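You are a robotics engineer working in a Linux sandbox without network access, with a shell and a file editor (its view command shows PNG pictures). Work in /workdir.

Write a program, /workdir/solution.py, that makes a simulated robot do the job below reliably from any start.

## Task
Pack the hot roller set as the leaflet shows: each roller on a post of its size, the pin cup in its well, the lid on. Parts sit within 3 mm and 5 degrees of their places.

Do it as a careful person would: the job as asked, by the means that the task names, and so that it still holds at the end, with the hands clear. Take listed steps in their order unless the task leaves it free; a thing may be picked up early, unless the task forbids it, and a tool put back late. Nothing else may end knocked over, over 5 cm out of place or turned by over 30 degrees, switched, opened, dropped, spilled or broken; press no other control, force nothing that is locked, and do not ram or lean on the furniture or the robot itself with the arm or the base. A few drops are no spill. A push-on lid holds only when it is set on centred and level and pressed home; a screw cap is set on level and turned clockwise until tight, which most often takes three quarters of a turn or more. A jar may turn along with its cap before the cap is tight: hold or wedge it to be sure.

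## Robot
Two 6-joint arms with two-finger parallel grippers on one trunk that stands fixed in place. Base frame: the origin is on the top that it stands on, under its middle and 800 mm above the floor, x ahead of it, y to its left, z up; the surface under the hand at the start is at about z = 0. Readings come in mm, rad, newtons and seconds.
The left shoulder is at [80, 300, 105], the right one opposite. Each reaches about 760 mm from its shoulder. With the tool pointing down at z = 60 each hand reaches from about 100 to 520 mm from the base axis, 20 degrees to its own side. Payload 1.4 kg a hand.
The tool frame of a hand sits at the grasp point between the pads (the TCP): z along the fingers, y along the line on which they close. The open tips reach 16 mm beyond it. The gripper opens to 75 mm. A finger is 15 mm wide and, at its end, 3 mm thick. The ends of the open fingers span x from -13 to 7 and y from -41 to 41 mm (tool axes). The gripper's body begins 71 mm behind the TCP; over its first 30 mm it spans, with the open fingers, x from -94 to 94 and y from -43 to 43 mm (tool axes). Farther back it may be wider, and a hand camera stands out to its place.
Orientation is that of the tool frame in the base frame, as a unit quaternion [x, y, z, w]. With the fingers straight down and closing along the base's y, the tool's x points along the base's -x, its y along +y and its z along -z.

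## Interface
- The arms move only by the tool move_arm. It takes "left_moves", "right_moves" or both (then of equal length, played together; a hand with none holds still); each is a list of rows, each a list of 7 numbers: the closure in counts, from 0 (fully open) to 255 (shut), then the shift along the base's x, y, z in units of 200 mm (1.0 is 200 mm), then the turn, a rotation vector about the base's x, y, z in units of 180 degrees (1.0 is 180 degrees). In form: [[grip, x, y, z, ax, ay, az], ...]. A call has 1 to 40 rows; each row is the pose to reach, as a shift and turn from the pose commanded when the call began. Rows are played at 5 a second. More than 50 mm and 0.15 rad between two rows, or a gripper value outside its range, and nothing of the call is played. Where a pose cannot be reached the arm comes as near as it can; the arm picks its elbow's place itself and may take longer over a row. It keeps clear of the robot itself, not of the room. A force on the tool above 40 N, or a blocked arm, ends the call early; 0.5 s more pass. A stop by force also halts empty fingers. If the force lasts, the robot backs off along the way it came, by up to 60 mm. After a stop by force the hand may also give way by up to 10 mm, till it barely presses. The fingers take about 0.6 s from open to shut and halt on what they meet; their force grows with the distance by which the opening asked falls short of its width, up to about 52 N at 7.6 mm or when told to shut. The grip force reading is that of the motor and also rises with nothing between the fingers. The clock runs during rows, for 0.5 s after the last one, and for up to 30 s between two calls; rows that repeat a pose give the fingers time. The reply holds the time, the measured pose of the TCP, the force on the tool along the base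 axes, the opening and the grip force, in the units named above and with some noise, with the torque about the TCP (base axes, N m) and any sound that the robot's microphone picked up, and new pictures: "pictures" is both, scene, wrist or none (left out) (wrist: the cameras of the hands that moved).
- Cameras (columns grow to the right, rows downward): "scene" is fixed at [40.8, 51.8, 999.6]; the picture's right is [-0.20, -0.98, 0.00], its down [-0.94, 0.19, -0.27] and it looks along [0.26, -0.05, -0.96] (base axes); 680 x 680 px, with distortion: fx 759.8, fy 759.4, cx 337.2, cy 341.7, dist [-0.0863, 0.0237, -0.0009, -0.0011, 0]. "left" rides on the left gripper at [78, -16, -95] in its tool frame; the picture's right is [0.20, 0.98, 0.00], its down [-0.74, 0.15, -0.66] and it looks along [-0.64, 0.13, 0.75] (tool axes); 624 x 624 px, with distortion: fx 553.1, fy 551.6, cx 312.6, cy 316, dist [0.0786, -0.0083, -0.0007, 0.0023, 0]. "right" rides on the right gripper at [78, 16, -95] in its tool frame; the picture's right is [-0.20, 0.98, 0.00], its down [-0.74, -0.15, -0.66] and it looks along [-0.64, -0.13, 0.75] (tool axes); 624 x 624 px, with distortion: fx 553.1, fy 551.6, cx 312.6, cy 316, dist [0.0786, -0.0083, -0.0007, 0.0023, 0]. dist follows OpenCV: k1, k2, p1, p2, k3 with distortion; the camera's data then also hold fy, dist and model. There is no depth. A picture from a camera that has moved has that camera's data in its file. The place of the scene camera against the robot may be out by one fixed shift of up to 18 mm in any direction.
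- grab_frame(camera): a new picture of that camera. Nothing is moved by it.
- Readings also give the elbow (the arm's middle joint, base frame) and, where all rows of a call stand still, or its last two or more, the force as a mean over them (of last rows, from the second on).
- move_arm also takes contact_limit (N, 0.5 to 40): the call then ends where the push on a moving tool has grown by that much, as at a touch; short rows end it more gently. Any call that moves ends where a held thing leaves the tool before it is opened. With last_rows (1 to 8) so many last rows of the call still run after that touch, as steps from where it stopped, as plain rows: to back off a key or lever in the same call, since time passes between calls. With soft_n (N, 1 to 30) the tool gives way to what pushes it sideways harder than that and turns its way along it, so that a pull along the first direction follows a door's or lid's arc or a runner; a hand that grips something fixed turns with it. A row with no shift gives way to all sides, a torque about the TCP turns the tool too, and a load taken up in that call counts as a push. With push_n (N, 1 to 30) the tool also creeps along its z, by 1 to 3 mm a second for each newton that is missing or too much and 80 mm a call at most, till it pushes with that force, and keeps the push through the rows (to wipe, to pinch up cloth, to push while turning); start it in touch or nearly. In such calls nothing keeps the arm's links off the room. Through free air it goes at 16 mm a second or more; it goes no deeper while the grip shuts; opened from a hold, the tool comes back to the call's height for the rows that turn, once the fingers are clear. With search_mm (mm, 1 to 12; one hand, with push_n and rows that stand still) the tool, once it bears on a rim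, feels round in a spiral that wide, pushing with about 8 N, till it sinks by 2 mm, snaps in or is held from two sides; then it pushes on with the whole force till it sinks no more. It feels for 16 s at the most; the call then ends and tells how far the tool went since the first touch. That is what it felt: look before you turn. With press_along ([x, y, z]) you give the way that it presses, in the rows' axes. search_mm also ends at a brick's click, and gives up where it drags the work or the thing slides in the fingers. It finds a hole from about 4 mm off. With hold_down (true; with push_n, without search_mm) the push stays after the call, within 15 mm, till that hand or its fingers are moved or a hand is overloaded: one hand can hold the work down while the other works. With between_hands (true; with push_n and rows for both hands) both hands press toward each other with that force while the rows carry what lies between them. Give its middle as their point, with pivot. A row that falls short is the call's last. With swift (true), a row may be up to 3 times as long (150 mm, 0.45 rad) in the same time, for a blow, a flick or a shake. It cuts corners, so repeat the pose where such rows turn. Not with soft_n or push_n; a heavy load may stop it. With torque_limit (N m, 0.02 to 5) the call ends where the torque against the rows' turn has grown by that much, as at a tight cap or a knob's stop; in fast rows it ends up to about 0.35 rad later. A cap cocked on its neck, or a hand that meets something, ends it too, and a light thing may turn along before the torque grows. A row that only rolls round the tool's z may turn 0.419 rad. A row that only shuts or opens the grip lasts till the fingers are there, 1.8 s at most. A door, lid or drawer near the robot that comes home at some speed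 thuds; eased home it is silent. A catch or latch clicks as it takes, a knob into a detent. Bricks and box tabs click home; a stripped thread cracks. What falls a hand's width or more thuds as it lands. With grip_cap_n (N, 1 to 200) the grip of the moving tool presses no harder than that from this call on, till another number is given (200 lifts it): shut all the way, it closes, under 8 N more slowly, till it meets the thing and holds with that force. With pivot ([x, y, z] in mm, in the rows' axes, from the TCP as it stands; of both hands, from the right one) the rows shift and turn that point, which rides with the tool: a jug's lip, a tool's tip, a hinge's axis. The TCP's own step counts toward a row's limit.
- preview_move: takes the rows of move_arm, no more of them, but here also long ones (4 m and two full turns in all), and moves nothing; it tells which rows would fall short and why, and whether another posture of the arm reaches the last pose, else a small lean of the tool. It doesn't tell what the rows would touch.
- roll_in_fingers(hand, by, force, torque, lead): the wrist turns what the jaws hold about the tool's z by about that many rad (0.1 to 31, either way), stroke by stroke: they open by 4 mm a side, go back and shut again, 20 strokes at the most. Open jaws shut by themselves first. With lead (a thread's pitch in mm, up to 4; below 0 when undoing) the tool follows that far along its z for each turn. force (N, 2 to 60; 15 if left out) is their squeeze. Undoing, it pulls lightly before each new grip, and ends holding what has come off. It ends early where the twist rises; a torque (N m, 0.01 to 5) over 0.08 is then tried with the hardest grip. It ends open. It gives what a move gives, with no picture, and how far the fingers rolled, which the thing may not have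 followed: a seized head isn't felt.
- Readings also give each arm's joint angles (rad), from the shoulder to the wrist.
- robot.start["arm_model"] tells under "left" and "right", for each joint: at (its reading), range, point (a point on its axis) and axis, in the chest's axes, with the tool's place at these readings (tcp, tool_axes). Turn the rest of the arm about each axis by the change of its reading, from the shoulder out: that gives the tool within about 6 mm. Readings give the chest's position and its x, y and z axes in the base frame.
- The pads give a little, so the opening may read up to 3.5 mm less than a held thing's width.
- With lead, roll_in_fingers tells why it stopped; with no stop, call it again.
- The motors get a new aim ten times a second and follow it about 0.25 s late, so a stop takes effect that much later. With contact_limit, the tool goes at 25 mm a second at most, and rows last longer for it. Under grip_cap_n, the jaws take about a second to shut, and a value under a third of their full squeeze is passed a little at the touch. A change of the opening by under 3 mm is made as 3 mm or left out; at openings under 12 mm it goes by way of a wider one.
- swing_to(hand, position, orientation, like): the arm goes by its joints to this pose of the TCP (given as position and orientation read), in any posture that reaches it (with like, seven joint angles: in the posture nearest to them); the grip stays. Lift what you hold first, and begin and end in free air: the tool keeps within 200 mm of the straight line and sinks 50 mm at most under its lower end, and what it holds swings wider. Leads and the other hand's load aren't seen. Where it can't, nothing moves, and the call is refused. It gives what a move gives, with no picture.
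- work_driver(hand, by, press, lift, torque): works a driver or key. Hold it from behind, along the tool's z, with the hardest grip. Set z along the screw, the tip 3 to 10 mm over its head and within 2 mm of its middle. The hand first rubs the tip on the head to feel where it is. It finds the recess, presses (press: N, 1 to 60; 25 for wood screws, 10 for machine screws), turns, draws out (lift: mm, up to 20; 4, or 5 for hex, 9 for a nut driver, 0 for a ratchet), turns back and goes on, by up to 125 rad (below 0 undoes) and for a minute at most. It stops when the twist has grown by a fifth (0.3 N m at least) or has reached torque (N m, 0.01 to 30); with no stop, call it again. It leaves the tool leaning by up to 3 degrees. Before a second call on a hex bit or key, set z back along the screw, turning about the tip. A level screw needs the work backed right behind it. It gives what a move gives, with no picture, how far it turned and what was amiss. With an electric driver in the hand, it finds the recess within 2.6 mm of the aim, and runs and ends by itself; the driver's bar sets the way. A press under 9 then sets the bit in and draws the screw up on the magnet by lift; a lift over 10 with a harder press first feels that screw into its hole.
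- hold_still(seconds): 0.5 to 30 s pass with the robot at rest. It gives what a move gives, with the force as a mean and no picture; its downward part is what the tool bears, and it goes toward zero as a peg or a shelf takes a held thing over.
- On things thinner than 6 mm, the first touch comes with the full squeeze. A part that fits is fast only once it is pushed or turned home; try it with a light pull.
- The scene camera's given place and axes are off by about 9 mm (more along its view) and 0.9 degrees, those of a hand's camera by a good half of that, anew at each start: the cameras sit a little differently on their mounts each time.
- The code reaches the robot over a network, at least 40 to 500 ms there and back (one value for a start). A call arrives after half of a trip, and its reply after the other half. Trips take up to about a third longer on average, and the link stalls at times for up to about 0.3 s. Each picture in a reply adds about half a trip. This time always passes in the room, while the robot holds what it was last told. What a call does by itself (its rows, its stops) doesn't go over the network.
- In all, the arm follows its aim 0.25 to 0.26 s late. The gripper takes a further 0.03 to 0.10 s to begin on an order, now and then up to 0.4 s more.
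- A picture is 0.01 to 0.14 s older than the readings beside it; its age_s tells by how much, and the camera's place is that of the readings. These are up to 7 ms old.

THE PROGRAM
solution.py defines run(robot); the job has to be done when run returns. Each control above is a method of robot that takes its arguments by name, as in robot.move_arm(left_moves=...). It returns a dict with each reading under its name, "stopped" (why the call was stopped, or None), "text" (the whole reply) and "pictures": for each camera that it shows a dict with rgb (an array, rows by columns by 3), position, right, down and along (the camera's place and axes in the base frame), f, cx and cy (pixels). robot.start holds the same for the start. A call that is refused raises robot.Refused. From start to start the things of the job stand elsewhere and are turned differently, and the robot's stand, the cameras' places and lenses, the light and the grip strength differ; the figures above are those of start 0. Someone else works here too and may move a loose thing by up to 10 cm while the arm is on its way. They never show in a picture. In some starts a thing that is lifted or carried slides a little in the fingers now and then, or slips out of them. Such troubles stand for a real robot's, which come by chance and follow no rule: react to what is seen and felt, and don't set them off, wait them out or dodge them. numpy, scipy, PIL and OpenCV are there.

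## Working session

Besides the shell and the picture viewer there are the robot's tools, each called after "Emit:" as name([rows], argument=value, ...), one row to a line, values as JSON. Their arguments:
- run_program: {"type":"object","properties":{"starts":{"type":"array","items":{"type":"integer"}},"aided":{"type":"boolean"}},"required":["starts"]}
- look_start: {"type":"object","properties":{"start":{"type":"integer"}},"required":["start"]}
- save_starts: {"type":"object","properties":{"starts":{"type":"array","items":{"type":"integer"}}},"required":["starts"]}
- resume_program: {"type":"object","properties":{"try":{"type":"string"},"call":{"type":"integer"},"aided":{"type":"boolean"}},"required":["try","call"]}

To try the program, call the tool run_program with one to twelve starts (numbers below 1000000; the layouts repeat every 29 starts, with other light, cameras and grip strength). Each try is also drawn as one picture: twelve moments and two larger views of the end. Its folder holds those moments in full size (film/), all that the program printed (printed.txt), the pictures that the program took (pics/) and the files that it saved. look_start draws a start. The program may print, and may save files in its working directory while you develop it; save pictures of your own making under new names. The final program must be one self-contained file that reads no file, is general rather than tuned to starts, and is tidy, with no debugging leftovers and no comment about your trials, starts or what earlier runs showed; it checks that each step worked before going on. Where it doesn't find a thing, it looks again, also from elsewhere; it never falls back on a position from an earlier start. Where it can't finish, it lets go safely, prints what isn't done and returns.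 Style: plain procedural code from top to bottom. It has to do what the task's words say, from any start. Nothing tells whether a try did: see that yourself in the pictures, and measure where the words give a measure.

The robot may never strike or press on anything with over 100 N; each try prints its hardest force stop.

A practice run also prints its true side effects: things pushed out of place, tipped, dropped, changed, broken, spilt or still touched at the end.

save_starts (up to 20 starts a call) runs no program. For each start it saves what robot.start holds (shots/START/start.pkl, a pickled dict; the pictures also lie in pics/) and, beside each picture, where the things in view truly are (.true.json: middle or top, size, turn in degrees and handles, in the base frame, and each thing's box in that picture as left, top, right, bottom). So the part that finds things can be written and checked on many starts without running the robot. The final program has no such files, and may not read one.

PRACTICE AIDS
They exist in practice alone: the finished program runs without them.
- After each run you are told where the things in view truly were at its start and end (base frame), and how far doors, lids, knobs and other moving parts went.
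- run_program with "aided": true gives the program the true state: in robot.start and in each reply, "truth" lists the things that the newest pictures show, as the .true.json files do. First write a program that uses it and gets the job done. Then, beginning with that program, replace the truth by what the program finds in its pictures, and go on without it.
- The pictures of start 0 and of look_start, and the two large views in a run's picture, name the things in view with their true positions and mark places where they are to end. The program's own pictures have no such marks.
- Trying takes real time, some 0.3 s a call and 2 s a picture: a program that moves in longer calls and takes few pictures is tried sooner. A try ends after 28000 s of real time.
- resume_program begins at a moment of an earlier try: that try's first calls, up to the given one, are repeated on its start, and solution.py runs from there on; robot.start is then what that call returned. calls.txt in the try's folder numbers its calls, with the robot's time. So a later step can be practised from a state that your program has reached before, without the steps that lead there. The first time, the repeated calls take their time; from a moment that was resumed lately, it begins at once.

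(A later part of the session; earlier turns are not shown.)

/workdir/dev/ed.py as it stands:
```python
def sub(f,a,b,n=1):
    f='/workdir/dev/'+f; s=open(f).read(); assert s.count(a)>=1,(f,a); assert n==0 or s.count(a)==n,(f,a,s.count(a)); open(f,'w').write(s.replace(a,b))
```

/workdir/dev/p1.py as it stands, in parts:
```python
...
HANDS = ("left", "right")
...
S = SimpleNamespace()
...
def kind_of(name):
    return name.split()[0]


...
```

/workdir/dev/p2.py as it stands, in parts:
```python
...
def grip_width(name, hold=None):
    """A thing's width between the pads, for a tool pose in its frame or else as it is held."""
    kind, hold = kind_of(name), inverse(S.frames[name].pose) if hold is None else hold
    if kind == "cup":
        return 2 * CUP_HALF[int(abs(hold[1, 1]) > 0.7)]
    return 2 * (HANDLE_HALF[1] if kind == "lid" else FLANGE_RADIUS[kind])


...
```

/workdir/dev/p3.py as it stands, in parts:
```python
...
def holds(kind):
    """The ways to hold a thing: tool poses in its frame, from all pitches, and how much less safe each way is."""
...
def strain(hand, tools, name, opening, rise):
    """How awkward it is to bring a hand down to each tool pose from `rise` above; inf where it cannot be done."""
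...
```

```bash
cd /workdir/dev; cat p3.py; cat mock.py; cat mk.sh; cat hook.py
```

```text
# ---------------------------------------------------------------------------- planning

ENTRY = {"cup": WELL_TOP - PLATE_TOP, "lid": PLATE_TOP - LID_SEAT, **dict.fromkeys(SIZES, POST_TOP - PLATE_TOP)}
SQUEEZE = {"cup": 18, "lid": 45, **dict.fromkeys(SIZES, 28)}
HOVER = {"cup": 36, "lid": 45, **dict.fromkeys(SIZES, 66)}
LEVERS = {"cup": (20, 20, 30), "lid": (45, 45, 110), **dict.fromkeys(SIZES, (22, 22, 5))}
APPROACH, LID_PRESS = 40, 35
SIDE_STEPS = ((0, 0), (0, 0), (2, 0), (-2, 0), (1, 3), (-1, -3), (3.5, -1.5), (-3.5, 1.5))


def symmetries(kind):
    return about("z", np.arange(0, 360, 10 if kind in SIZES else 180) * DEG)


def holds(kind):
    """The ways to hold a thing: tool poses in its frame, from all pitches, and how much less safe each way is."""
    pitch = np.arange(-35, 36, 5) * DEG
    if kind == "lid":
        return [(tool_pose((0, 0, 100.5), 0, pitch), 0)]
    if kind == "cup":
        return [(tool_pose((along, 0, 33), turn * DEG, pitch), drawback)
                for along, turn, drawback in ((0, 0, 0), (16, 0, 1), (-16, 0, 1), (0, 90, 2.5))]
    pitch = np.arange(-175, 181, 5) * DEG
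    height = 31 + 19 * np.clip(np.cos(pitch) / 0.8, -1, 1)
    short = (20 - FLANGE_RADIUS[kind]) * ramp(np.abs(np.sin(pitch)), 0.6, 0.75)
    return [(tool_pose(np.outer(height, UP), 0, pitch) @ pose(np.outer(-short, UP)), 0)]


def strain(hand, tools, name, opening, rise):
    """How awkward it is to bring a hand down to each tool pose from `rise` above; inf where it cannot be done."""
    arm, cost = S.arms[hand], np.full(tools.shape[:-2], np.inf)
    fair = (tools[..., 2, 2] < -0.3) & (np.abs(tools[..., 2, 1]) < 0.25)
    q = joints_for(hand, tools[fair])
    margin = np.minimum(leeway(hand, q), leeway(hand, joints_for(hand, raised(tools[fair], rise))))
    fair[fair] = margin > 0.06
    q, margin, tools = q[margin > 0.06], margin[margin > 0.06], tools[fair]
    if len(tools):
        points = hand_points(min(opening, FULL_OPENING))
        tips = np.arange(len(points)) < len(points) - len(HAND_BODY)
        room = (gaps(carry(tools, points), obstacles(name)) - np.where(tips, 0, 4)).min(1)
        # The robot keeps clear of itself by its own readings, errors and all.
        as_read = pose(arm.base) @ forward(arm, q - arm.offsets)[0]
        reserve = gaps(carry(as_read, points), robot_body(other(hand))).min(1)
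        cost[fair] = ((np.arccos(-tools[:, 2, 2].clip(-1, 1)) / (25 * DEG)) ** 2 + (tools[:, 2, 1] / 0.08) ** 2
                      + ((q[:, 4] - UPRIGHT[4]) / (30 * DEG)) ** 2 + (q[:, 5] / (90 * DEG)) ** 2
                      + (np.maximum(0.22 - margin, 0) / 0.1) ** 2 + (np.maximum(20 - reserve, 0) / 6) ** 2
                      + np.where(room > 1, (np.maximum(8 - room, 0) / 3) ** 2, np.inf)
                      + sum(10 * (np.abs(q - tried).max(1) < 0.2) for tried in arm.barred))
    return cost


def access(name, places, gap, rise):
    """The strain for each hand, place, hold and symmetry."""
    turned = np.array(places)[:, None, None] @ symmetries(kind_of(name))
    return np.concatenate([[strain(hand, turned @ tools[:, None], name, grip_width(name, tools[0]) + 2 * gap, rise)
                            + drawback for hand in HANDS] for tools, drawback in holds(kind_of(name))], 2)


def free_places(name, lying=False):
    """Open places on the table at which a thing can be set down to take it anew."""
    kind = kind_of(name)
    spots, stance = table_spots(20, -60), stances(kind)[lying][0]
    half = {"lid": np.hypot(*LID_HALF), "cup": 38}.get(kind, 38 if lying else 22)
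    yaws = range(0, 360, 30) if lying else [0] if kind in SIZES else range(0, 180, 30)
    room = np.min([gaps(spots + (0, 0, z), obstacles(name, "mat")[1:]) for z in (12, 35)], 0) - half
    merit = np.minimum(room, 45) - np.abs(spots[:, 1]) / 10 - np.abs(spots[:, 0] - 160) / 20
    merit[(room < 12) | (np.abs(beyond_mat(spots)) < half)] = -np.inf
    places = []
    while len(places) < min(8 * len(yaws), 48) and merit.max() > -np.inf:
        best = spots[merit.argmax()]
        places += [pose(best, (0, 0, yaw * DEG)) @ stance for yaw in yaws]
        merit[np.linalg.norm(spots - best, axis=1) < 70] = -np.inf
    return places


def plan(name):
    """The hand, hold and finger gap with which to take a thing, and where to set it down if no seat can be reached."""
    kind = kind_of(name)
    finish = access(name, [where("case") @ seat for seat in free_seats(kind)], 3.5, HOVER[kind]).min((1, 3))
    finish += [[40 * (hand in S.dazzled)] for hand in HANDS]
    best = None
    for gap, penalty in ((9, 0), (4, 4)):
        taking = access(name, [where(name)], gap, APPROACH)[:, 0] + penalty
        taking += [[[0.4 * bool(S.arms[hand].parked) + 10 * (hand in S.dazzled)]] for hand in HANDS]
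        onward, places = finish[:, None], [None]
        if (taking.min(2) + finish).min() > 14:
            spare = free_places(name) + (free_places(name, True) if kind in SIZES and is_lying(name) else [])
            if spare:
                spots = access(name, spare, 9, APPROACH).min(3)
                later = (spots + finish[:, None]).min((0, 2))
                later = np.minimum(later, ((spots[:, :, None] + spots[:, None]).min((0, 3)) + later + 8).min(1))
                onward, places = np.concatenate([onward, spots + later[:, None] + 8], 1), [None, *spare]
        total = taking[:, None] + onward[..., None]
        hand, place, hold, turn = np.unravel_index(total.argmin(), total.shape)
        if total.min() < (best.cost if best else np.inf):
            best = SimpleNamespace(name=name, cost=total.min(), hand=HANDS[hand], gap=gap, stop_at=places[place],
                                   hold=symmetries(kind)[turn] @ np.vstack([tools for tools, _ in holds(kind)])[hold])
        if best and best.cost < 4:
            break
    return best


# ---------------------------------------------------------------------------- taking and placing

def take(job):
    """Take a thing as planned and lift it.  Nothing is touched where things turn out to have been moved."""
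    name, hand, kind, arm = job.name, job.hand, kind_of(job.name), S.arms[job.hand]
    width, planned = grip_width(name, job.hold), where(name) @ job.hold
    arm.opening = min(width + 2 * job.gap, FULL_OPENING)
    arm.barred.append(joints_for(hand, planned))
    travel(hand, raised(planned, APPROACH))
    view = look(camera_for(hand, name), skip=name)
    if not follow(view, name, (1.5, 1.5), (7, 6)):
        forget(name)
        raise Setback(f"the {name} is not where it was")
    if False in view.shows.values() and not view.dazzled:
        take_stock(view)
    goal = where(name) @ job.hold
    if is_packed(name) or np.linalg.norm((goal - planned)[:3, 3]) > 12:
        arm.barred.pop()
        return
    if strain(hand, goal[None], name, arm.opening, APPROACH)[0] == np.inf or not is_allowed(hand, raised(goal, -3)):
        return
    settle(hand, raised(goal, APPROACH - 5), (arm.opening - width) / 7)
    glide(hand, goal)
    if (where(hand) - goal)[2, 3] > 6:
        raise Setback(f"the fingers do not get down beside the {name}")
    settle(hand, goal, 1.5)
    grip(hand, 0, SQUEEZE[kind])
    if not -6 < arm.width - width < 4:
        raise Setback(f"the fingers do not close rightly on the {name}")
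    arm.barred.pop()
    arm.tries = 0
    if S.frames[name].parent is None:
        S.origins[name] = where(name)
    in_hand = inverse(where(hand)) @ where(name)
    off_centre = (in_hand @ job.hold)[1, 3]
    set_frame(name, hand, pose((0, -off_centre, 0)) @ in_hand, 1.5, 1.5 * DEG)
    glide(hand, raised(where(hand), 25))


def choose(name, places, rise):
    """Of some places for a held thing, the easiest one's number and the turn to give the thing there."""
    frame, kind = S.frames[name], kind_of(name)
    tools = np.array(places)[:, None] @ symmetries(kind) @ inverse(frame.pose)
    cost = strain(frame.parent, tools, name, grip_width(name) + 7, rise)
    place, turn = np.unravel_index(cost.argmin(), cost.shape)
    return (place, symmetries(kind)[turn]) if np.isfinite(cost.min()) else (None, None)


def tool_for(name, T, height=0.0):
    """The tool pose that brings a held thing to so much above the pose T."""
    return raised(T, height) @ inverse(S.frames[name].pose)


def height_over(name, T):
    return (inverse(T) @ where(name))[2, 3]


def look_in_hand(name):
    """Learn how a held thing lies in the fingers.  Gives what the picture shows of the things at rest."""
    view = look(camera_for(S.frames[name].parent, name))
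    return view.shows if follow(view, name, (1.2, 1.2), (4, 6), (9, 18)) else None


def look_over_case(name):
    """Learn how a held thing lies over the case."""
    hand, shows = S.frames[name].parent, look_in_hand(name)
    if shows is None:
        raise Setback(f"the {name} is not seen in the fingers")
    packed = [seen for key, seen in shows.items() if is_packed(key)]
    if not shows["case"] and packed.count(True) < 2 and False in (shows["case"], *packed):
        doubt_arm(hand, 0.15)
        withdraw(hand)
        look_down(where("case")[:3, 3], [other(hand)])
        raise Setback("the case is not where it was")


def withdraw(hand):
    path = climb(hand, joints_now(hand), np.zeros((1, 3)), where(hand)[2, 3] + APPROACH)
    play(hand, [q for a, b in zip([joints_now(hand), *path], path) for q in between(hand, a, b, 9)])


def let_go(name, parent):
    """Open the fingers a little, and leave the thing on its new parent."""
    hand, opening = S.frames[name].parent, grip_width(name) + 7
    set_frame(name, parent, inverse(where(parent)) @ where(name), 1.0, 1 * DEG)
    grip(hand, opening)
    withdraw(hand)


def set_down(name, places):
    """Stand a held thing on the table: at one of some places, else where it was taken from."""
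    hand = S.frames[name].parent
    for places in (places, [T for T in [S.origins.get(name)] if T is not None and not is_taken(name, T)]):
        place, turn = choose(name, places, 25) if places else (None, None)
        if place is not None:
            break
    else:
        raise Setback(f"there is no place to set the {name} down")
    T = places[place] @ turn
    travel(hand, tool_for(name, T, 25))
    look_in_hand(name)
    glide(hand, tool_for(name, T, 6))
    glide(hand, tool_for(name, T, -1.5), 3, pressing=True)
    let_go(name, None)
    lay(name, T, 3, 3 * DEG)


def dip(name, home, depth):
    """Lower a held thing towards its home, through the first millimetres by the shoulder alone."""
    hand, entry = S.frames[name].parent, ENTRY[kind_of(name)]
    q, height, shoulder = joints_now(hand), height_over(name, home), 0.01 * np.eye(6)[1]
    sink = height - (inverse(home) @ tools_at(hand, q + shoulder) @ S.frames[name].pose)[2, 3]
    path = np.linspace(q, q + shoulder * (height - entry + 3) / sink, 4)[1:]
    deep = joints_for(hand, tool_for(name, home, entry - depth))
    play(hand, [*path, *between(hand, path[-1], deep, 3)], pressing=True)


def seat(name):
    """Bring a held thing home in the case.  Gives False where it cannot get there as it is held."""
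    hand, kind = S.frames[name].parent, kind_of(name)
    free, entry, aside = free_seats(kind), ENTRY[kind], np.eye(4)
    place, turn = choose(name, [where("case") @ T for T in free], HOVER[kind])
    if place is None:
        return False

    def home():
        return where("case") @ aside @ free[place] @ turn

    if kind not in SIZES:
        q = joints_for(hand, tool_for(name, home(), HOVER[kind]))
        travel(hand, tools_at(hand, [q, *climb(hand, q, moving_points(hand), safe_height())][-1]))
        look_over_case(name)
    travel(hand, tool_for(name, home(), HOVER[kind]))
    look_over_case(name)
    for x, y in SIDE_STEPS:
        aside = pose((x, y, 0))
        glide(hand, tool_for(name, home(), entry + 5))
        look_over_case(name)
        settle(hand, tool_for(name, home(), entry + 3), 0.8, raised(home(), entry)[:3, 3], LEVERS[kind])
        dip(name, home(), 10)
        if height_over(name, home()) < entry - 5:
            break
    else:
        raise Setback(f"the {name} does not go in")
    glide(hand, tool_for(name, home(), -2), 6, pressing=True)
    if kind == "lid":
        play(hand, straight(hand, tool_for(name, home(), -LID_PRESS), 4), pressing=True)
        glide(hand, tool_for(name, home(), -1))
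    let_go(name, "case")
    if not follow(look(camera_for(hand, name), skip=name), name, (1, 1), (4, 3)):
        forget(name)
    elif is_packed(name):
        S.arms[hand].barred.clear()
        set_frame(name, "case", free[place] @ turn, (0.8, 0.8, 0.3), 0.7 * DEG)
    return True


# ---------------------------------------------------------------------------- the job

def get_bearings():
    """Find the case, learn the arms' errors from it, and find all that is missing."""
    if "case" not in S.frames and not any(sweep(lambda: "case" in S.frames, [hand]) for hand in HANDS):
        raise Setback("the case is not to be found")
    for hand in sorted(HANDS, key=lambda hand: bool(S.arms[hand].parked)):
        if not S.arms[hand].calibrated and hand not in S.dazzled:
            calibrate(hand)
    if not sweep(lambda: not missing()):
        for hand in HANDS:
            park(hand)
        take_stock(look("scene"))
    if missing():
        raise Setback(f"the {missing()[0]} is not to be found")


def due():
    """The kind of thing that the leaflet calls for next, or None."""
    return next((kind_of(name) for name in THINGS[2:] if not is_packed(name)), None)


def advance(kind):
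    """Do the next thing that is needed to pack one of a kind."""
    for hand, arm in S.arms.items():
        name = held_by(hand)
        if name:
            arm.tries += 1
            park(other(hand))
            if kind_of(name) != kind or arm.tries > 3 or not seat(name):
                set_down(name, free_places(name))
            return
    if missing() or not all(arm.calibrated or hand in S.dazzled for hand, arm in S.arms.items()):
        get_bearings()
        return
    if kind == "lid":
        look_down(where("case")[:3, 3])
        if missing() or due() != kind:
            return
    names = [name for name in THINGS if kind_of(name) == kind and not is_packed(name)]
    for name in names:
        if kind in SIZES and is_lying(name) and name not in S.ends_known:
            tell_ends(name)
    jobs = [plan(name) for name in names]
    if not any(jobs):
        look_down(where(names[0])[:3, 3])
        raise Setback(f"neither hand can get at what is due: {kind}")
    job = max(filter(None, jobs), key=lambda job: job.cost)
    if not S.arms[job.hand].calibrated:
        calibrate(job.hand)
        return
    park(other(job.hand))
    take(job)
    if held_by(job.hand) and job.stop_at is not None:
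        set_down(job.name, [job.stop_at])


def recover():
    """After a setback: give up what has left the fingers, and get the hands clear."""
    for hand, arm in S.arms.items():
        if has_lost(hand):
            forget(held_by(hand))
        if arm.opening == 0 and not held_by(hand):
            grip(hand, arm.width + 8)
        if carry(where(hand), moving_points(hand))[:, 2].min() < safe_height():
            withdraw(hand)


def give_up():
    """Put down what is held and take the arms away."""
    for hand in HANDS:
        try:
            recover()
            if held_by(hand):
                set_down(held_by(hand), free_places(held_by(hand)))
            park(hand)
        except (Setback, S.robot.Refused) as trouble:
            print("While clearing up:", trouble)
    print("Not done:", ", ".join(name for name in THINGS[2:] if not is_packed(name)) or "the last check")


def run(robot):
    begin(robot)
    troubled, troubles = False, []
    for _ in range(120):
        try:
            if troubled:
                recover()
                troubled = False
            elif due() is None:
                for hand in HANDS:
                    park(hand)
                print("The set is packed.")
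                return
            else:
                advance(due())
        except (Setback, robot.Refused) as trouble:
            print("Setback:", trouble)
            troubled = True
            troubles.append((str(trouble), sum(map(is_packed, THINGS))))
            if len(troubles) > 30 or troubles.count(troubles[-1]) > 5:
                break
    give_up()
"""kinematic mock: python3 mock.py [-v] [-d dropchance] [-m] starts..."""
import sys,pickle,json,glob,copy,io,contextlib,os
os.environ['OMP_NUM_THREADS']=os.environ['OPENBLAS_NUM_THREADS']='1'
import numpy as np
args=sys.argv[1:]; V='-v' in args; MOVE='-m' in args; DROP=float(args[args.index('-d')+1]) if '-d' in args else 0
if '-d' in args: del args[args.index('-d'):args.index('-d')+2]
def one(i):
    g={'__name__':'sol'}; src=''.join(open(f'/workdir/dev/p{k}.py').read() for k in (1,2,3)); exec(src,g); exec(open('/workdir/dev/tu.py').read(),g)
    G=g['SimpleNamespace'](**g); S=G.S; rng=np.random.default_rng(i); pose,inv,DEG,kind_of=G.pose,G.inverse,G.DEG,G.kind_of
    s=pickle.load(open(f'/workdir/shots/{i%29}/start.pkl','rb')); tr=json.load(open(glob.glob(f"/workdir/shots/{i%29}/pics/*scene.true.json")[0]))['things']
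    W=G.truth_poses(tr); W['lid']=W['case']@pose((0,-265,0),(0,0,0))
    for n in G.ROLLERS:
        if n not in W: W[n]=pose((111,34,0),(0,0,8*DEG+i//29*np.pi))@G.stances('medium')[1][0]
    held={h:None for h in G.HANDS}; st=dict(calls=0,hits=[],drops=0,moved=not MOVE)
    def tool(h,q=None):
        a=S.arms[h]; return pose(a.base)@G.forward(a,Q[h] if q is None else q)[0]
    def true(n):
        for h,x in held.items():
            if x and x[0]==n: return tool(h)@x[1]
        return W[n]
    _sf=g['see_fingers']; g['see_fingers']=lambda *a:0; G.begin(G.SimpleNamespace(start=s)); g['see_fingers']=_sf; M={k:f.pose.copy() for k,f in S.frames.items()}
    def cam(c): c=c.split()[0]; return M['scene camera'] if c=='scene' else tool(c)@M[c+' camera']
    def solids(*wo): return {n:G.placed(G.OBSTACLES[kind_of(n)],true(n)) for n in W if n not in wo and n!='mat'}
    def scatter(n,centre,r,lying):
        k=kind_of(n)
        for _ in range(200):
            p=np.r_[centre[:2]+rng.uniform(-r,r,2),0]; p[2]=5*((abs(p[0]-303)<149)&(abs(p[1]-W['mat'][1,3])<394))
            T=pose(p,(0,0,rng.uniform(0,6.3) if k!='lid' else rng.normal(0,.2)))@G.stances(k)[int(lying and k in G.SIZES)][0]
            if 60<p[0]<430 and G.gaps(G.carry(T,G.BULK[k]),np.concatenate(list(solids(n).values())+[[G.column(70,0,99,*a.base[:2]) for a in S.arms.values()]])).min()>3: W[n]=T; return
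            r+=1
    g['true_joints']=lambda arm,q:q+arm.offsets; g['BACKLASH']=np.zeros(6); g['DEAD_BAND']=np.zeros(6)
    def view(c,p=None):
        p=s['pictures'][c]; return G.SimpleNamespace(camera=c+' camera',size=np.array(p['rgb'].shape[1::-1]),focal=(p['f'],p['f']),centre=(p['cx'],p['cy']),distortion=[0]*4)
    g['new_view']=view
    def fit(v,name):
        if name in G.HANDS: return G.SimpleNamespace(pose=G.relation(v.camera,name)[0],weight=np.zeros((6,6)),pull=np.zeros(6),count=99,support=1,weakest=1,colour=1)
        exp,slope=G.relation(v.camera,name); sp=slope@S.cov@slope.T; k=kind_of(name)
        if len(G.in_sight(v,name,exp,G.outline(name,inv(exp)[:3,3]),G.blockers(v,name)))<25: return None
        for n in W:
            if kind_of(n)==k:
                for sym in ([np.eye(4)] if k in('case',) else [np.eye(4),G.about('z',np.pi)]):
                    seen=inv(cam(v.camera))@true(n)@sym
                    if k in G.SIZES: D=inv(seen)@exp; seen=seen@G.about('z',np.arctan2(D[1,0]-D[0,1],D[0,0]+D[1,1]))
                    e=G.to_twist(inv(exp)@seen)
                    if e@np.linalg.solve(sp+np.diag([1,1,1,4e-4,4e-4,4e-4]),e)<16:
                        return G.SimpleNamespace(pose=seen,weight=np.diag([4,4,4,1e4,1e4,1e4*(k not in G.SIZES)]),pull=np.zeros(6),count=99,support=.9,weakest=.9,colour=.9)
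        return G.SimpleNamespace(pose=exp,weight=np.zeros((6,6)),pull=np.zeros(6),count=99,support=.2,weakest=.1,colour=0)
    g['fit']=fit; g['tell_ends']=lambda n:(S.ends_known.add(n))
    g['guesses']=lambda v,k:[G.where(v.camera)@inv(cam(v.camera))@W[n] for n in W if kind_of(n)==k and W[n][2,3]<30 and (abs(G.project(v,(inv(cam(v.camera))@W[n])[:3,3])-v.size/2)<.45*v.size).all() and not any(x and x[0]==n for x in held.values())]
    Q={h:np.array(s[h+'_joint angles'])[G.JOINTS] for h in G.HANDS}; WID={h:75. for h in G.HANDS}; CMD={}
    def reply(stop=None):
        r=dict(stopped=stop,text='',time_s=0,pictures={})
        for h in G.HANDS: r[h+'_joint angles']=np.insert(Q[h],2,0); r[h+'_gripper_width']=WID[h]; r[h+'_force']=[0,0,0]
        return r
    class R:
        start=s; Refused=RuntimeError
        def grab_frame(_,camera): return dict(text="",pictures={camera:{}})
        def preview_move(_,**a): return dict(text='every row is in reach',pictures={})
        def move_arm(_,**a):
            st['calls']+=1; h='left' if 'left_moves' in a else 'right'; rows=np.array(a[h+'_moves']); arm=S.arms[h]
            first=CMD.get(h,G.forward(arm,Q[h])[0]); assert 1<=len(rows)<=40,len(rows); assert np.isfinite(rows).all(); assert (rows[:,0]>=0).all() and (rows[:,0]<=255).all()
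            Ts=pose(first[:3,3]+200*rows[:,1:4],np.pi*rows[:,4:])@pose((0,0,0),G.to_twist(first)[3:]); prev=first
            for T in Ts:
                d=G.to_twist(inv(prev)@T); prev=T
                if np.linalg.norm(d[:3])>50 or np.linalg.norm(d[3:])>.15: raise RuntimeError('row too long %s'%d)
            want=75*(1-rows[0,0]/255)
            if want<WID[h] and not held[h]:
                for n in W:
                    k=kind_of(n)
                    if k not in('case','mat') and want<G.grip_width(n,inv(W[n])@tool(h)):
                        B=G.carry(inv(tool(h))@W[n],G.BULK[k] if k!='lid' else np.array([[0,0,99.]]))
                        if (np.hypot(B[:,0],B[:,2])<22).any() and abs(B[:,1].mean())<8: held[h]=(n,inv(tool(h))@W[n])
            if held[h] and want>G.grip_width(held[h][0],inv(held[h][1])):
                n=held[h][0]; T=true(n); held[h]=None; W[n]=T
                for seat in G.seats(kind_of(n)):
                    m=(inv(W['case']@seat)@T)[:3,3]
                    if np.linalg.norm(m)<6: W[n]=T@pose(-m*(0,0,1))
            WID[h]=G.grip_width(held[h][0],inv(held[h][1])) if held[h] else want
            for T in Ts:
                q=G.backward(arm,T); q=q+2*np.pi*np.round((Q[h]-q)/2/np.pi)
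                if not G.leeway(h,q)>-0.04: st['hits'].append(('limit',st['calls'],h,np.degrees(q).round().tolist()))
                Q[h]=np.where(np.isfinite(q),q,Q[h]); CMD[h]=T; n=held[h] and held[h][0]
                pts=G.carry(tool(h),G.hand_points(WID[h]))
                if n: pts2=G.carry(true(n),G.BULK[kind_of(n)])
                for o,pl in solids(n).items():
                    if G.gaps(pts,pl).min()<-2 and not (n=='lid'): st['hits'].append(('hand',st['calls'],o))
                    if n and o!='case' and n!='lid' and G.gaps(pts2,pl).min()<-1: st['hits'].append((n,st['calls'],o))
                if pts[:,2].min()<0: st['hits'].append(('table',st['calls']))
                if n and n!='lid' and true(n)[2,3]>60 and rng.random()<DROP:
                    p=true(n)[:3,3]; held[h]=None; scatter(n,p,60,True); st['drops']+=1; WID[h]=0; CMD.pop(h); return reply('left the tool')
                if not st['moved'] and not n and st['calls']>8:
                    for o in W:
                        if o not in('case','mat') and W[o][2,3]<20 and np.linalg.norm(W[o][:3,3]+(0,0,50)-tool(h)[:3,3])<70 and rng.random()<.1:
                            scatter(o,W[o][:3,3],70,False); st['moved']=True; break
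            return reply()
    exec(open('/workdir/dev/hook.py').read().replace("open('trace.txt', 'w')",f"open('/tmp/trace{i}.txt', 'w')").replace("; _pk.dump((_strip(robot.start), _LOG), open('log.pkl', 'wb'))","").replace("__import__('gzip')","#").replace("_SNAP[len(_LOG)] = _snap(); #","#"),g)
    out=io.StringIO()
    with contextlib.redirect_stdout(out): g['run'](R())
    ok=sum(any(np.linalg.norm((inv(W['case']@x)@true(n))[:3,3])<3 for x in G.seats(kind_of(n))) for n in G.THINGS[2:])
    print(i,'OK' if ok==11 else f'FAIL{ok}','drops',st['drops'],'hits',len(st['hits']),st['hits'][:3],'|',out.getvalue().replace('\n','; ').replace('Setback: ','')[-300:],flush=True)
from multiprocessing import Pool
with Pool(2) as p: p.map(one,[int(a) for a in args if a[0]!='-'],1)
#!/bin/bash
cd /workdir/dev; cat p1.py p2.py p3.py $1 hook.py > ../solution.py; python3 -c "import ast;ast.parse(open('../solution.py').read())"


# ---- development hook
import pickle as _pk, time as _tm, traceback as _tb
_LOG, _TR = [], []
np.set_printoptions(precision=1, suppress=True, linewidth=200)
def _t(*a): _TR.append(f"[{len(_LOG)}] " + ' '.join(str(x) for x in a))
def _tw(T): v = to_twist(T); return np.r_[v[:3], np.degrees(v[3:])]
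def _strip(r):
    d = {k: v for k, v in r.items() if k != 'pictures'}
    d['pictures'] = {c: {k: v for k, v in p.items() if k != 'rgb'} for c, p in (r.get('pictures') or {}).items()}
    return d
_SNAP = {}
def _snap(): return _pk.dumps({k: v for k, v in vars(S).items() if k != 'robot'})
class _Rob:
    def __init__(s, r): s.r = r; s.start = r.start; s.Refused = r.Refused
    def __getattr__(s, k):
        def f(**a):
            if k == 'grab_frame' or (_LOG and _LOG[-1][0] == 'grab_frame'): _SNAP[len(_LOG)] = _snap()
            r = getattr(s.r, k)(**a); _LOG.append((k, a, _strip(r)))
            if r.get('stopped'): _t('STOPPED', r['stopped'])
            for l in r['text'].split('\n'):
                if l and k != 'preview_move' and not l.startswith(('time_s', 'left_', 'right_', 'chest', 'taken', 'head pan')) and 'joints allow' not in l: _t('TEXT', l[:200])
            return r
        return f
def _wrap(name, show):
    f = globals()[name]
    def g(*a, **k):
        try: r = f(*a, **k)
        except Setback as e:
            if not getattr(e, 'told', 0): _t('SETBACK in', name, e); e.told = 1
            raise
        show(r, *a, **k); return r
    globals()[name] = g
_FIT = []; _IN_STOCK = []
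_ts = take_stock
def take_stock(*a, **k):
    _IN_STOCK.append(1); _ts(*a, **k); _IN_STOCK.clear()
_wrap('fit', lambda r, v, n: _FIT.append((n, r)))
def _m(n, m): return f"{n[0]}{n[-1]}:{m.count}/{m.support:.2f}/{m.weakest:.2f}/{-1 if m.colour is None else m.colour:.1f}".replace('0.', '.')
def _sh_look(v, cam, skip=None):
    _t('look', cam, 'ok', ' '.join(n[0] + n[-1] for n, s in v.shows.items() if s), 'BAD', ' '.join(_m(n, m) for n, m in dict(_FIT).items() if m and v.shows.get(n) is False))
_wrap('look', _sh_look)
def _sh_follow(r, v, n, *al):
    if al and n != 'case' and (r is False or not _IN_STOCK): _t('follow', n, r, _m(*_FIT[-1]) if _FIT[-1][1] else None, S.frames[n].parent, _tw(S.frames[n].pose) if S.frames[n].parent not in HANDS else _inhand(n))
def _inhand(n):
    T = S.frames[n].pose; z = T[:3, 2]
    return np.r_[T[:3, 3], np.degrees([np.arctan2(z[0], -z[2]), np.arcsin(z[1])]), np.degrees(np.arcsin(T[1, 0])) * (kind_of(n) not in SIZES)]
_wrap('follow', _sh_follow)
def _last(h):
    r = next(r for k, a, r in reversed(_LOG) if h + '_force' in r); return f"F{np.array(r[h + '_force'])} w{r[h + '_gripper_width']} t{r['time_s']}"
def _err(h, g): T = where(h); return np.r_[T[:3, 3] - g[:3, 3], np.degrees(to_twist(inverse(g) @ T)[3:])]
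_wrap('glide', lambda r, h, g, *a, **k: _t('  glide', 'PRESS' if k.get('pressing') else '', g[:3, 3], 'err', _err(h, g), _last(h)))
_wrap('travel', lambda r, h, g, *a, **k: _t('travel', h, g[:3, 3], 'err', _err(h, g), _last(h)))
def _sh_settle(r, h, g, tol, point=None, *a):
    p = g[:3, 3] if point is None else point
    _t('  settle', 'err', _tw(pose(-p) @ where(h) @ inverse(g) @ pose(p)), 'sag', np.degrees(S.arms[h].sag), _last(h))
_wrap('settle', _sh_settle)
_wrap('dip', lambda r, n, home, d: _t('  DIP', _tw(inverse(home) @ where(n)), _last(S.frames[n].parent)))
_wrap('grip', lambda r, h, *a, **k: _t('grip', a, _last(h)))
_wrap('plan', lambda j, n: _t('plan', n, None) if j is None else _t('plan', n, where(n)[:3, 3], j.hand, f'cost {j.cost:.1f} gap {j.gap} pitch {np.degrees(np.arccos(-j.hold[2, 2])):.0f}', None if j.stop_at is None else _tw(j.stop_at)))
_wrap('take_stock', lambda r, v, **k: _t('stock', v.camera, 'missing', ' '.join(n[0] + n[-1] for n in missing()), 'mat' in S.frames, 'packed', _np()))
def _np(): return sum(is_packed(n) for n in THINGS[2:])
_wrap('find', lambda r, v, names: names and any(n in S.frames for n in names) and _t('find', v.camera, ' '.join(f"{n[0]}{n[-1]}{where(n)[:3, 3].round().astype(int).tolist()}{'LYING' * int(where(n)[2, 2] < .5)}".replace(' ', '') for n in names if n in S.frames)))
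_wrap('tell_ends', lambda r, n: _t('ENDS', n, where(n)[:3, 2]))
_wrap('recover', lambda r: _t('RECOVERED'))
_wrap('get_bearings', lambda r: _t('SEARCHED'))
_wrap('look_over_case', lambda r, n: None)
_wrap('calibrate', lambda r, n: None)
_wrap('advance', lambda r, n: None)
for _n in ('take', 'seat', 'set_down'): _wrap(_n, lambda r, *a, _n=_n: _t('==', _n, getattr(a[0], 'name', a[0]), r, [held_by(h) for h in HANDS]))
_run = run
def run(robot):
    t = _tm.process_time()
    try: _run(_Rob(robot))
    except Exception: _t(_tb.format_exc()); print(_tb.format_exc()[-90:])
    finally:
        _t('packed', _np(), 'cpu', round(_tm.process_time() - t), {n: _tw(where(n)).round(1).tolist() for n in ('case', 'cup', 'lid') if n in S.frames})
        print('calls', len(_LOG), 'pics', sum(k == 'grab_frame' for k, a, r in _LOG), 'packed', _np(), 'setbacks', sum('SETBACK' in x for x in _TR))
        open('trace.txt', 'w').write('\n'.join(_TR) + '\n'); _pk.dump((_strip(robot.start), _LOG), open('log.pkl', 'wb'))
        _SNAP[len(_LOG)] = _snap(); __import__('gzip').open('snap.pkl', 'wb').write(_pk.dumps(_SNAP))
```

```bash
cd /workdir/dev; sed -i "s/distortion=\[0\]\*4)/distortion=[0]*4,dazzled=c in S.dazzled)/" mock.py; export OMP_NUM_THREADS=1 OPENBLAS_NUM_THREADS=1; time timeout 550 python3 mock.py 27 3 2>&1 | tail -5; ./mk.sh
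```

```text
3 OK drops 0 hits 0 [] | The set is packed.; calls 225 pics 61 packed 11 setbacks 0; 
27 FAIL9 drops 0 hits 0 [] | Not done: cup, lid; calls 1376 pics 250 packed 9 setbacks 0; 
real	2m28.257s
user	2m42.585s
sys	0m5.705s
```

Emit:
run_program(starts=[27])

```text
start 27: the program ran to its end; ended at 2350 s after 1458 calls; force stops 0; side effects: none; picture: runs/037_start27/film.png
truly, at the start (base frame, mm): roller case middle [303.0, -150.0, 52.0], turned -90.0 degrees; large hair roller middle [223.0, 40.0, 36.0], turned -90.0 degrees; large hair roller middle [303.0, 180.0, 36.0], turned -90.0 degrees; large hair roller middle [383.0, 110.0, 36.0], turned -90.0 degrees; medium hair roller middle [108.0, -87.0, 31.0], turned 29.0 degrees; medium hair roller middle [303.0, 40.0, 36.0], turned -90.0 degrees; medium hair roller middle [383.0, 180.0, 36.0], turned -90.0 degrees; small hair roller middle [223.0, 180.0, 36.0], turned -90.0 degrees; small hair roller middle [383.0, 40.0, 36.0], turned -90.0 degrees; small hair roller middle [303.0, 110.0, 36.0], turned -90.0 degrees; pin cup middle [119.0, 75.0, 23.0], turned 76.0 degrees; clear roller lid middle [303.0, -415.0, 58.0], turned 180.0 degrees; grey work mat middle [303.0, -150.0, 3.0], turned -90.0 degrees; roller leaflet middle [567.0, -150.0, 133.0], turned -90.0 degrees
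truly, at the end (base frame, mm): roller case middle [303.0, -150.0, 52.0], turned -90.0 degrees; large hair roller middle [347.0, -120.0, 80.0], turned -90.0 degrees; large hair roller middle [347.0, -175.0, 80.0], turned -100.0 degrees; large hair roller middle [347.0, -65.0, 80.0], turned -110.0 degrees; medium hair roller middle [299.0, -176.0, 80.0], turned 68.0 degrees; medium hair roller middle [299.0, -65.0, 80.0], turned -121.0 degrees; medium hair roller middle [299.0, -120.0, 80.0], turned -151.0 degrees; small hair roller middle [257.0, -65.0, 80.0], turned -170.0 degrees; small hair roller middle [257.0, -120.0, 80.0], turned -140.0 degrees; small hair roller middle [257.0, -175.0, 80.0], turned -120.0 degrees; pin cup middle [113.0, 57.0, 20.0], turned 1.0 degrees; clear roller lid middle [303.0, -415.0, 58.0], turned 180.0 degrees; polish lid middle [230.0, -790.0, 15.0], turned -90.0 degrees; polish tin middle [230.0, -790.0, 8.0], turned -90.0 degrees; polish dauber middle [220.0, -880.0, 37.0], turned -90.0 degrees; shoe brush middle [325.0, -850.0, 20.0], turned -85.0 degrees
Not done: cup, lid
calls 1458 pics 252 packed 9 setbacks 0
```

```bash
cd /workdir/dev; cat T.sh; grep -n -E "plan|==|SETBACK|SEARCHED|find" ../runs/037_start27/trace.txt | cut -c1-220 | head -90
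```

```text
T () 
{ 
    grep -v "^ \|Traceback\|run_path" ../runs/$1/trace.txt | awk -F'[][]' -v a=$2 -v b=$3 '$2>=a && $2<=b' | cut -c1-${4:-160}
}
5:[5] find left camera ce[304,-145,5]
6:[5] find left camera m1[307,45,5] s1[387,44,5]
15:[13] find left camera l1[225,43,5] l2[386,113,5] l3[306,183,5] m2[386,183,5] s2[306,113,5] cp[120,80,1]
18:[15] find left camera m3[110,-84,0]
21:[17] find left camera s3[225,184,5]
34:[31] find left camera ld[304,-411,5]
36:[31] SEARCHED
37:[31] plan large roller 1 [225.2  43.8   5.1] left cost 2.0 gap 9 pitch 25 None
38:[31] plan large roller 2 [385.3 114.    5. ] left cost 2.0 gap 9 pitch 25 None
39:[31] plan large roller 3 [304.8 184.2   5.1] left cost 2.0 gap 9 pitch 25 None
48:[38] == take large roller 2 None ['large roller 2', None]
61:[47] == seat large roller 2 True [None, None]
62:[47] plan large roller 1 [225.3  43.9   5.1] left cost 2.9 gap 9 pitch 30 None
63:[47] plan large roller 3 [304.9 184.4   5.1] left cost 2.9 gap 9 pitch 30 None
72:[53] == take large roller 1 None ['large roller 1', None]
85:[68] == seat large roller 1 True [None, None]
86:[68] plan large roller 3 [306.3 184.4   5.1] left cost 8.5 gap 9 pitch 40 None
95:[75] == take large roller 3 None ['large roller 3', None]
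108:[92] == seat large roller 3 True [None, None]
109:[92] plan medium roller 1 [307.3  44.8   5.1] left cost 1.7 gap 9 pitch 20 None
110:[92] plan medium roller 2 [388.3 184.    4.8] left cost 1.7 gap 9 pitch 20 None
111:[92] plan medium roller 3 [112.4 -81.6   0.1] left cost 1.7 gap 9 pitch 20 None
120:[100] == take medium roller 1 None ['medium roller 1', None]
133:[112] == seat medium roller 1 True [None, None]
134:[112] plan medium roller 2 [387.6 185.1   4.8] left cost 2.9 gap 9 pitch 25 None
135:[112] plan medium roller 3 [111.9 -80.8   0.1] left cost 2.9 gap 9 pitch 25 None
144:[119] == take medium roller 2 None ['medium roller 2', None]
157:[130] == seat medium roller 2 True [None, None]
158:[130] plan medium roller 3 [111.8 -80.6   0.1] left cost 5.7 gap 9 pitch 35 None
167:[138] == take medium roller 3 None ['medium roller 3', None]
180:[152] == seat medium roller 3 True [None, None]
181:[152] plan small roller 1 [387.2  44.9   4.8] left cost 1.6 gap 9 pitch 20 None
182:[152] plan small roller 2 [307.2 115.6   4.9] left cost 1.6 gap 9 pitch 20 None
183:[152] plan small roller 3 [227.5 185.8   5. ] left cost 1.7 gap 9 pitch 20 None
192:[159] == take small roller 3 None ['small roller 3', None]
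205:[168] == seat small roller 3 True [None, None]
206:[168] plan small roller 1 [386.8  43.6   4.8] left cost 2.5 gap 9 pitch 25 None
207:[168] plan small roller 2 [307.  114.3   4.9] left cost 2.5 gap 9 pitch 25 None
216:[175] == take small roller 1 None ['small roller 1', None]
229:[186] == seat small roller 1 True [None, None]
230:[186] plan small roller 2 [306.8 113.8   4.9] left cost 4.1 gap 9 pitch 30 None
239:[193] == take small roller 2 None ['small roller 2', None]
252:[203] == seat small roller 2 True [None, None]
253:[203] plan cup [124.   79.3   1.7] left cost 48.8 gap 9 pitch 0 [120.  80.   0.   0.   0.  90.]
262:[209] == take cup None ['cup', None]
269:[215] == set_down cup None [None, None]
270:[215] plan cup [120.  80.   0.] left cost 48.4 gap 9 pitch 0 [120.  60.   0.   0.   0.  90.]
279:[221] == take cup None ['cup', None]
286:[227] == set_down cup None [None, None]
287:[227] plan cup [120.  60.   0.] left cost 48.5 gap 9 pitch 5 [ 100. -100.    0.    0.    0.   90.]
296:[233] == take cup None ['cup', None]
303:[239] == set_down cup None [None, None]
304:[239] plan cup [ 100. -100.    0.] left cost 48.5 gap 9 pitch 5 [ 100. -100.    0.    0.    0.   90.]
313:[245] == take cup None ['cup', None]
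320:[251] == set_down cup None [None, None]
321:[251] plan cup [ 100. -100.    0.] left cost 48.5 gap 9 pitch 5 [ 100. -100.    0.    0.    0.   90.]
330:[258] == take cup None ['cup', None]
337:[264] == set_down cup None [None, None]
338:[264] plan cup [ 100. -100.    0.] left cost 48.5 gap 9 pitch 5 [ 100. -100.    0.    0.    0.   90.]
347:[272] == take cup None ['cup', None]
354:[278] == set_down cup None [None, None]
355:[278] plan cup [ 100. -100.    0.] left cost 48.5 gap 9 pitch 5 [ 100. -100.    0.    0.    0.   90.]
364:[285] == take cup None ['cup', None]
371:[291] == set_down cup None [None, None]
372:[291] plan cup [ 100. -100.    0.] left cost 48.5 gap 9 pitch 5 [ 100. -100.    0.    0.    0.   90.]
381:[298] == take cup None ['cup', None]
388:[304] == set_down cup None [None, None]
389:[304] plan cup [ 100. -100.    0.] left cost 48.5 gap 9 pitch 5 [ 100. -100.    0.    0.    0.   90.]
398:[310] == take cup None ['cup', None]
405:[316] == set_down cup None [None, None]
406:[316] plan cup [ 100. -100.    0.] left cost 48.5 gap 9 pitch 5 [ 100. -100.    0.    0.    0.   90.]
415:[322] == take cup None ['cup', None]
422:[328] == set_down cup None [None, None]
423:[328] plan cup [ 100. -100.    0.] left cost 48.5 gap 9 pitch 5 [ 100. -100.    0.    0.    0.   90.]
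432:[335] == take cup None ['cup', None]
439:[341] == set_down cup None [None, None]
440:[341] plan cup [ 100. -100.    0.] left cost 48.5 gap 9 pitch 5 [ 100. -100.    0.    0.    0.   90.]
449:[347] == take cup None ['cup', None]
456:[353] == set_down cup None [None, None]
457:[353] plan cup [ 100. -100.    0.] left cost 48.5 gap 9 pitch 5 [ 100. -100.    0.    0.    0.   90.]
466:[360] == take cup None ['cup', None]
473:[366] == set_down cup None [None, None]
474:[366] plan cup [ 100. -100.    0.] left cost 48.5 gap 9 pitch 5 [ 100. -100.    0.    0.    0.   90.]
483:[372] == take cup None ['cup', None]
490:[378] == set_down cup None [None, None]
491:[378] plan cup [ 100. -100.    0.] left cost 48.5 gap 9 pitch 5 [ 100. -100.    0.    0.    0.   90.]
500:[384] == take cup None ['cup', None]
507:[390] == set_down cup None [None, None]
508:[390] plan cup [ 100. -100.    0.] left cost 48.5 gap 9 pitch 5 [ 100. -100.    0.    0.    0.   90.]
517:[397] == take cup None ['cup', None]
```

View /workdir/runs/037_start27/film.png

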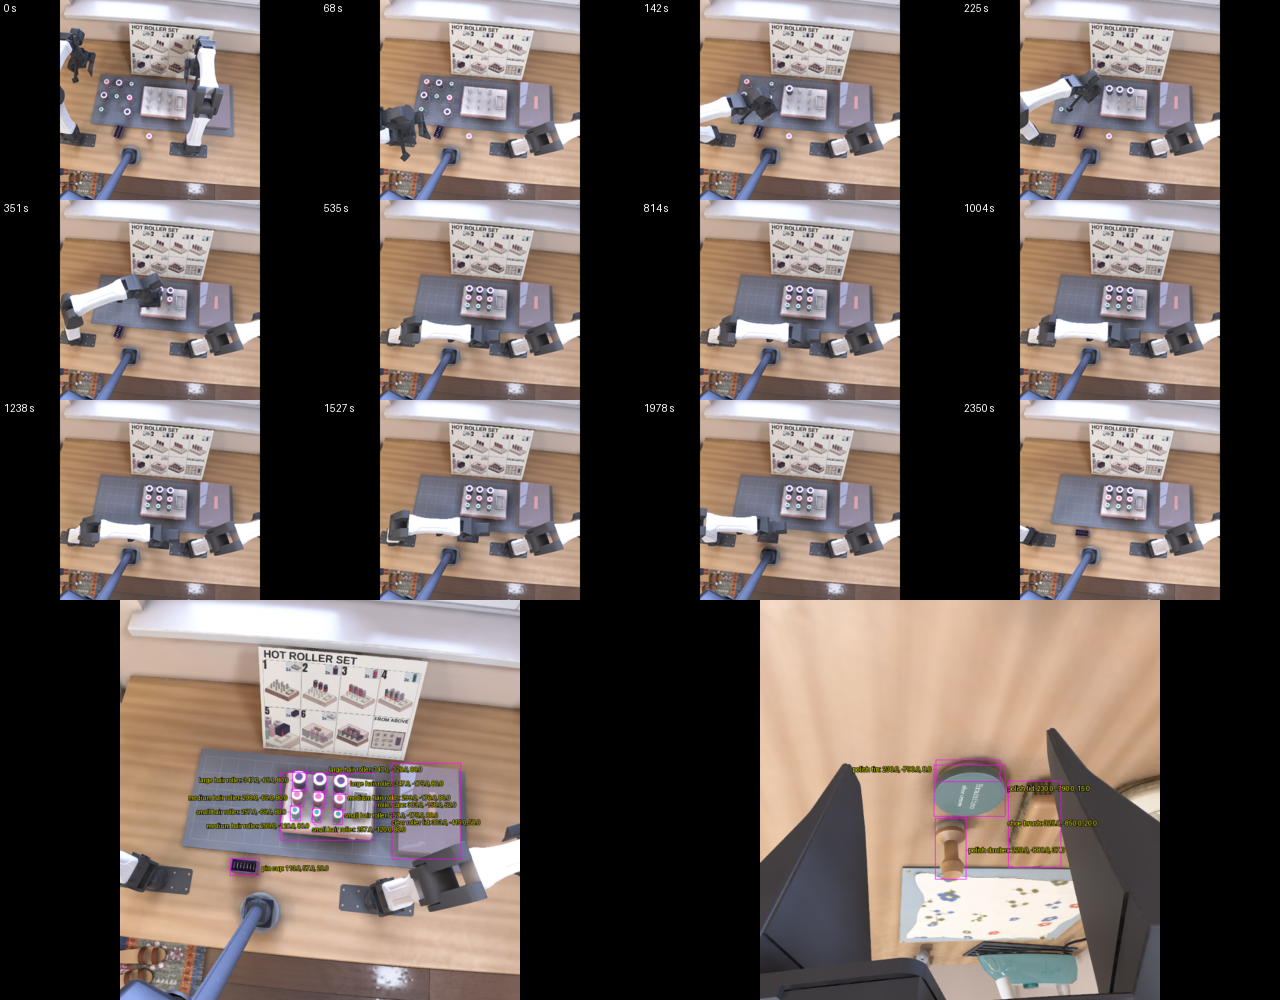

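```bash
cd /workdir/dev; python3 - <<'E'
from ed import sub
sub('p3.py','''    return np.concatenate([[strain(hand, turned @ tools[:, None], name, grip_width(name, tools[0]) + 2 * gap, rise)
                            + drawback for hand in HANDS] for tools, drawback in holds(kind_of(name))], 2)''',
'''    return np.concatenate([[strain(hand, turned @ tools[:, None], name, grip_width(name, tools[0]) + 2 * gap, rise)
                            + drawback + 10 * (hand in S.dazzled) for hand in HANDS]
                           for tools, drawback in holds(kind_of(name))], 2)''')
sub('p3.py','''[[[0.4 * bool(S.arms[hand].parked) + 10 * (hand in S.dazzled)]] for hand in HANDS]''','''[[[0.4 * bool(S.arms[hand].parked)]] for hand in HANDS]''')
sub('p3.py','''finish += [[40 * (hand in S.dazzled)] for hand in HANDS]''','''finish += [[30 * (hand in S.dazzled)] for hand in HANDS]''')
E
export OMP_NUM_THREADS=1 OPENBLAS_NUM_THREADS=1; time timeout 550 python3 mock.py 27 2>&1 | tail -5; cat res.py; sed -n 246,254p ../runs/037_start27/trace.txt | cut -c1-200
```

```text
27 OK drops 0 hits 0 [] | The set is packed.; calls 214 pics 62 packed 11 setbacks 0; 
"""res.py run key [extra.py]: build a solution that resumes from a snapshot"""
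import sys,pickle,gzip,base64,zlib
run,key=sys.argv[1],int(sys.argv[2]); snap=pickle.loads(gzip.open(f'/workdir/runs/{run}/snap.pkl').read())
assert key in snap,[k for k in snap if abs(k-key)<8]
src=''.join(open(f'/workdir/dev/p{k}.py').read() for k in (1,2,3))
src+=f'''
def begin(robot):
    import pickle,base64,zlib
    vars(S).update(pickle.loads(zlib.decompress(base64.b64decode({base64.b64encode(zlib.compress(snap[key]))!r}))))
    S.robot=robot
'''+open('/workdir/dev/hook.py').read()+''.join(open(f).read() for f in sys.argv[3:])
open('/workdir/solution.py','w').write(src)
[198]   settle err [ 0.1  0.2 -1.2 -0.1  0.5  0.7] sag [-0.   0.3 -0.6  0.2  0.1 -0. ] F[ 1.1 -2.3  1. ] w20.9 t406.4
[199]   DIP [-0.6 -0.  33.4  0.5  0.8  0.2] F[ 3.8 -5.1  1.7] w20.9 t408.7
[200]   glide PRESS [ 259.7 -174.    96.3] err [ 0.   0.5  3.  -0.  -0.1 -0. ] F[-0.1  0.7 -0.3] w20.9 t410.9
[201] grip (29.0,) F[-0.8  3.9 -2.1] w28.9 t412.2
[203] look left ok m3 ld l3 ce s1 BAD 
[203] follow small roller 2 True s2:106/.81/.79/1.0 case [-46.2 -24.7  44.4  -0.4  -0.4 -29.9]
[203] == seat small roller 2 True [None, None]
[203] plan cup [124.   79.3   1.7] left cost 48.8 gap 9 pitch 0 [120.  80.   0.   0.   0.  90.]
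[204] travel left [123.4  79.1  74.7] err [-0.5 -1.4  2.6  0.4 -0.2  0. ] F[ 0.6 -2.2  0.8] w51.7 t421.4
real	0m25.613s
user	0m25.147s
sys	0m0.364s
```

```bash
cd /workdir/dev; python3 res.py 037_start27 203; sed -n 200,206p ../runs/037_start27/calls.txt | cut -c1-120
```

```text
200 410.9 s move_arm
201 412.2 s move_arm
202 414.7 s move_arm
203 414.9 s grab_frame
204 421.4 s move_arm
205 421.6 s grab_frame
206 422.3 s preview_move
```

Emit:
resume_program(try="037_start27", call=203)

```text
start 27: the program ran to its end; ended at 1036 s after 253 calls; force stops 0; side effects: pin cup is still touched; picture: runs/038_start27/film.png
truly, at the start (base frame, mm): roller case middle [303.0, -150.0, 52.0], turned -90.0 degrees; large hair roller middle [223.0, 40.0, 36.0], turned -90.0 degrees; large hair roller middle [303.0, 180.0, 36.0], turned -90.0 degrees; large hair roller middle [383.0, 110.0, 36.0], turned -90.0 degrees; medium hair roller middle [108.0, -87.0, 31.0], turned 29.0 degrees; medium hair roller middle [303.0, 40.0, 36.0], turned -90.0 degrees; medium hair roller middle [383.0, 180.0, 36.0], turned -90.0 degrees; small hair roller middle [223.0, 180.0, 36.0], turned -90.0 degrees; small hair roller middle [383.0, 40.0, 36.0], turned -90.0 degrees; small hair roller middle [303.0, 110.0, 36.0], turned -90.0 degrees; pin cup middle [119.0, 75.0, 23.0], turned 76.0 degrees; clear roller lid middle [303.0, -415.0, 58.0], turned 180.0 degrees; grey work mat middle [303.0, -150.0, 3.0], turned -90.0 degrees; roller leaflet middle [567.0, -150.0, 133.0], turned -90.0 degrees
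truly, at the end (base frame, mm): roller case middle [302.0, -146.0, 52.0], turned -90.0 degrees; large hair roller middle [346.0, -116.0, 80.0], turned -91.0 degrees; large hair roller middle [346.0, -171.0, 80.0], turned -103.0 degrees; large hair roller middle [347.0, -62.0, 80.0], turned -110.0 degrees; medium hair roller middle [298.0, -172.0, 80.0], turned 68.0 degrees; medium hair roller middle [299.0, -62.0, 80.0], turned -121.0 degrees; medium hair roller middle [298.0, -117.0, 80.0], turned -151.0 degrees; small hair roller middle [256.0, -171.0, 80.0], turned -146.0 degrees; pin cup middle [265.0, 99.0, 122.0], turned 58.0 degrees; clear roller lid middle [328.0, -429.0, 58.0], turned -180.0 degrees; grey work mat middle [303.0, -148.0, 3.0], turned -90.0 degrees; roller leaflet middle [567.0, -150.0, 133.0], turned -90.0 degrees
Setback: the cup is not where it was
Setback: the cup is not where it was
Setback: the cup is not where it was
Setback: the cup is not where it was
Setback: the cup is not where it was
Setback: something is in the way of the right hand
Setback: something is in the way of the right hand
Setback: the cup does not go in
Setback: something is in the way of the right hand
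Setback: something is in the way of the right hand
Setback: something is in the way of the right hand
Setback: something is in the way of the right hand
While clearing up: something is in the way of the right hand
While clearing up: something is in the way of the right hand
Not done: cup, lid
calls 253 pics 45 packed 9 setbacks 14
```

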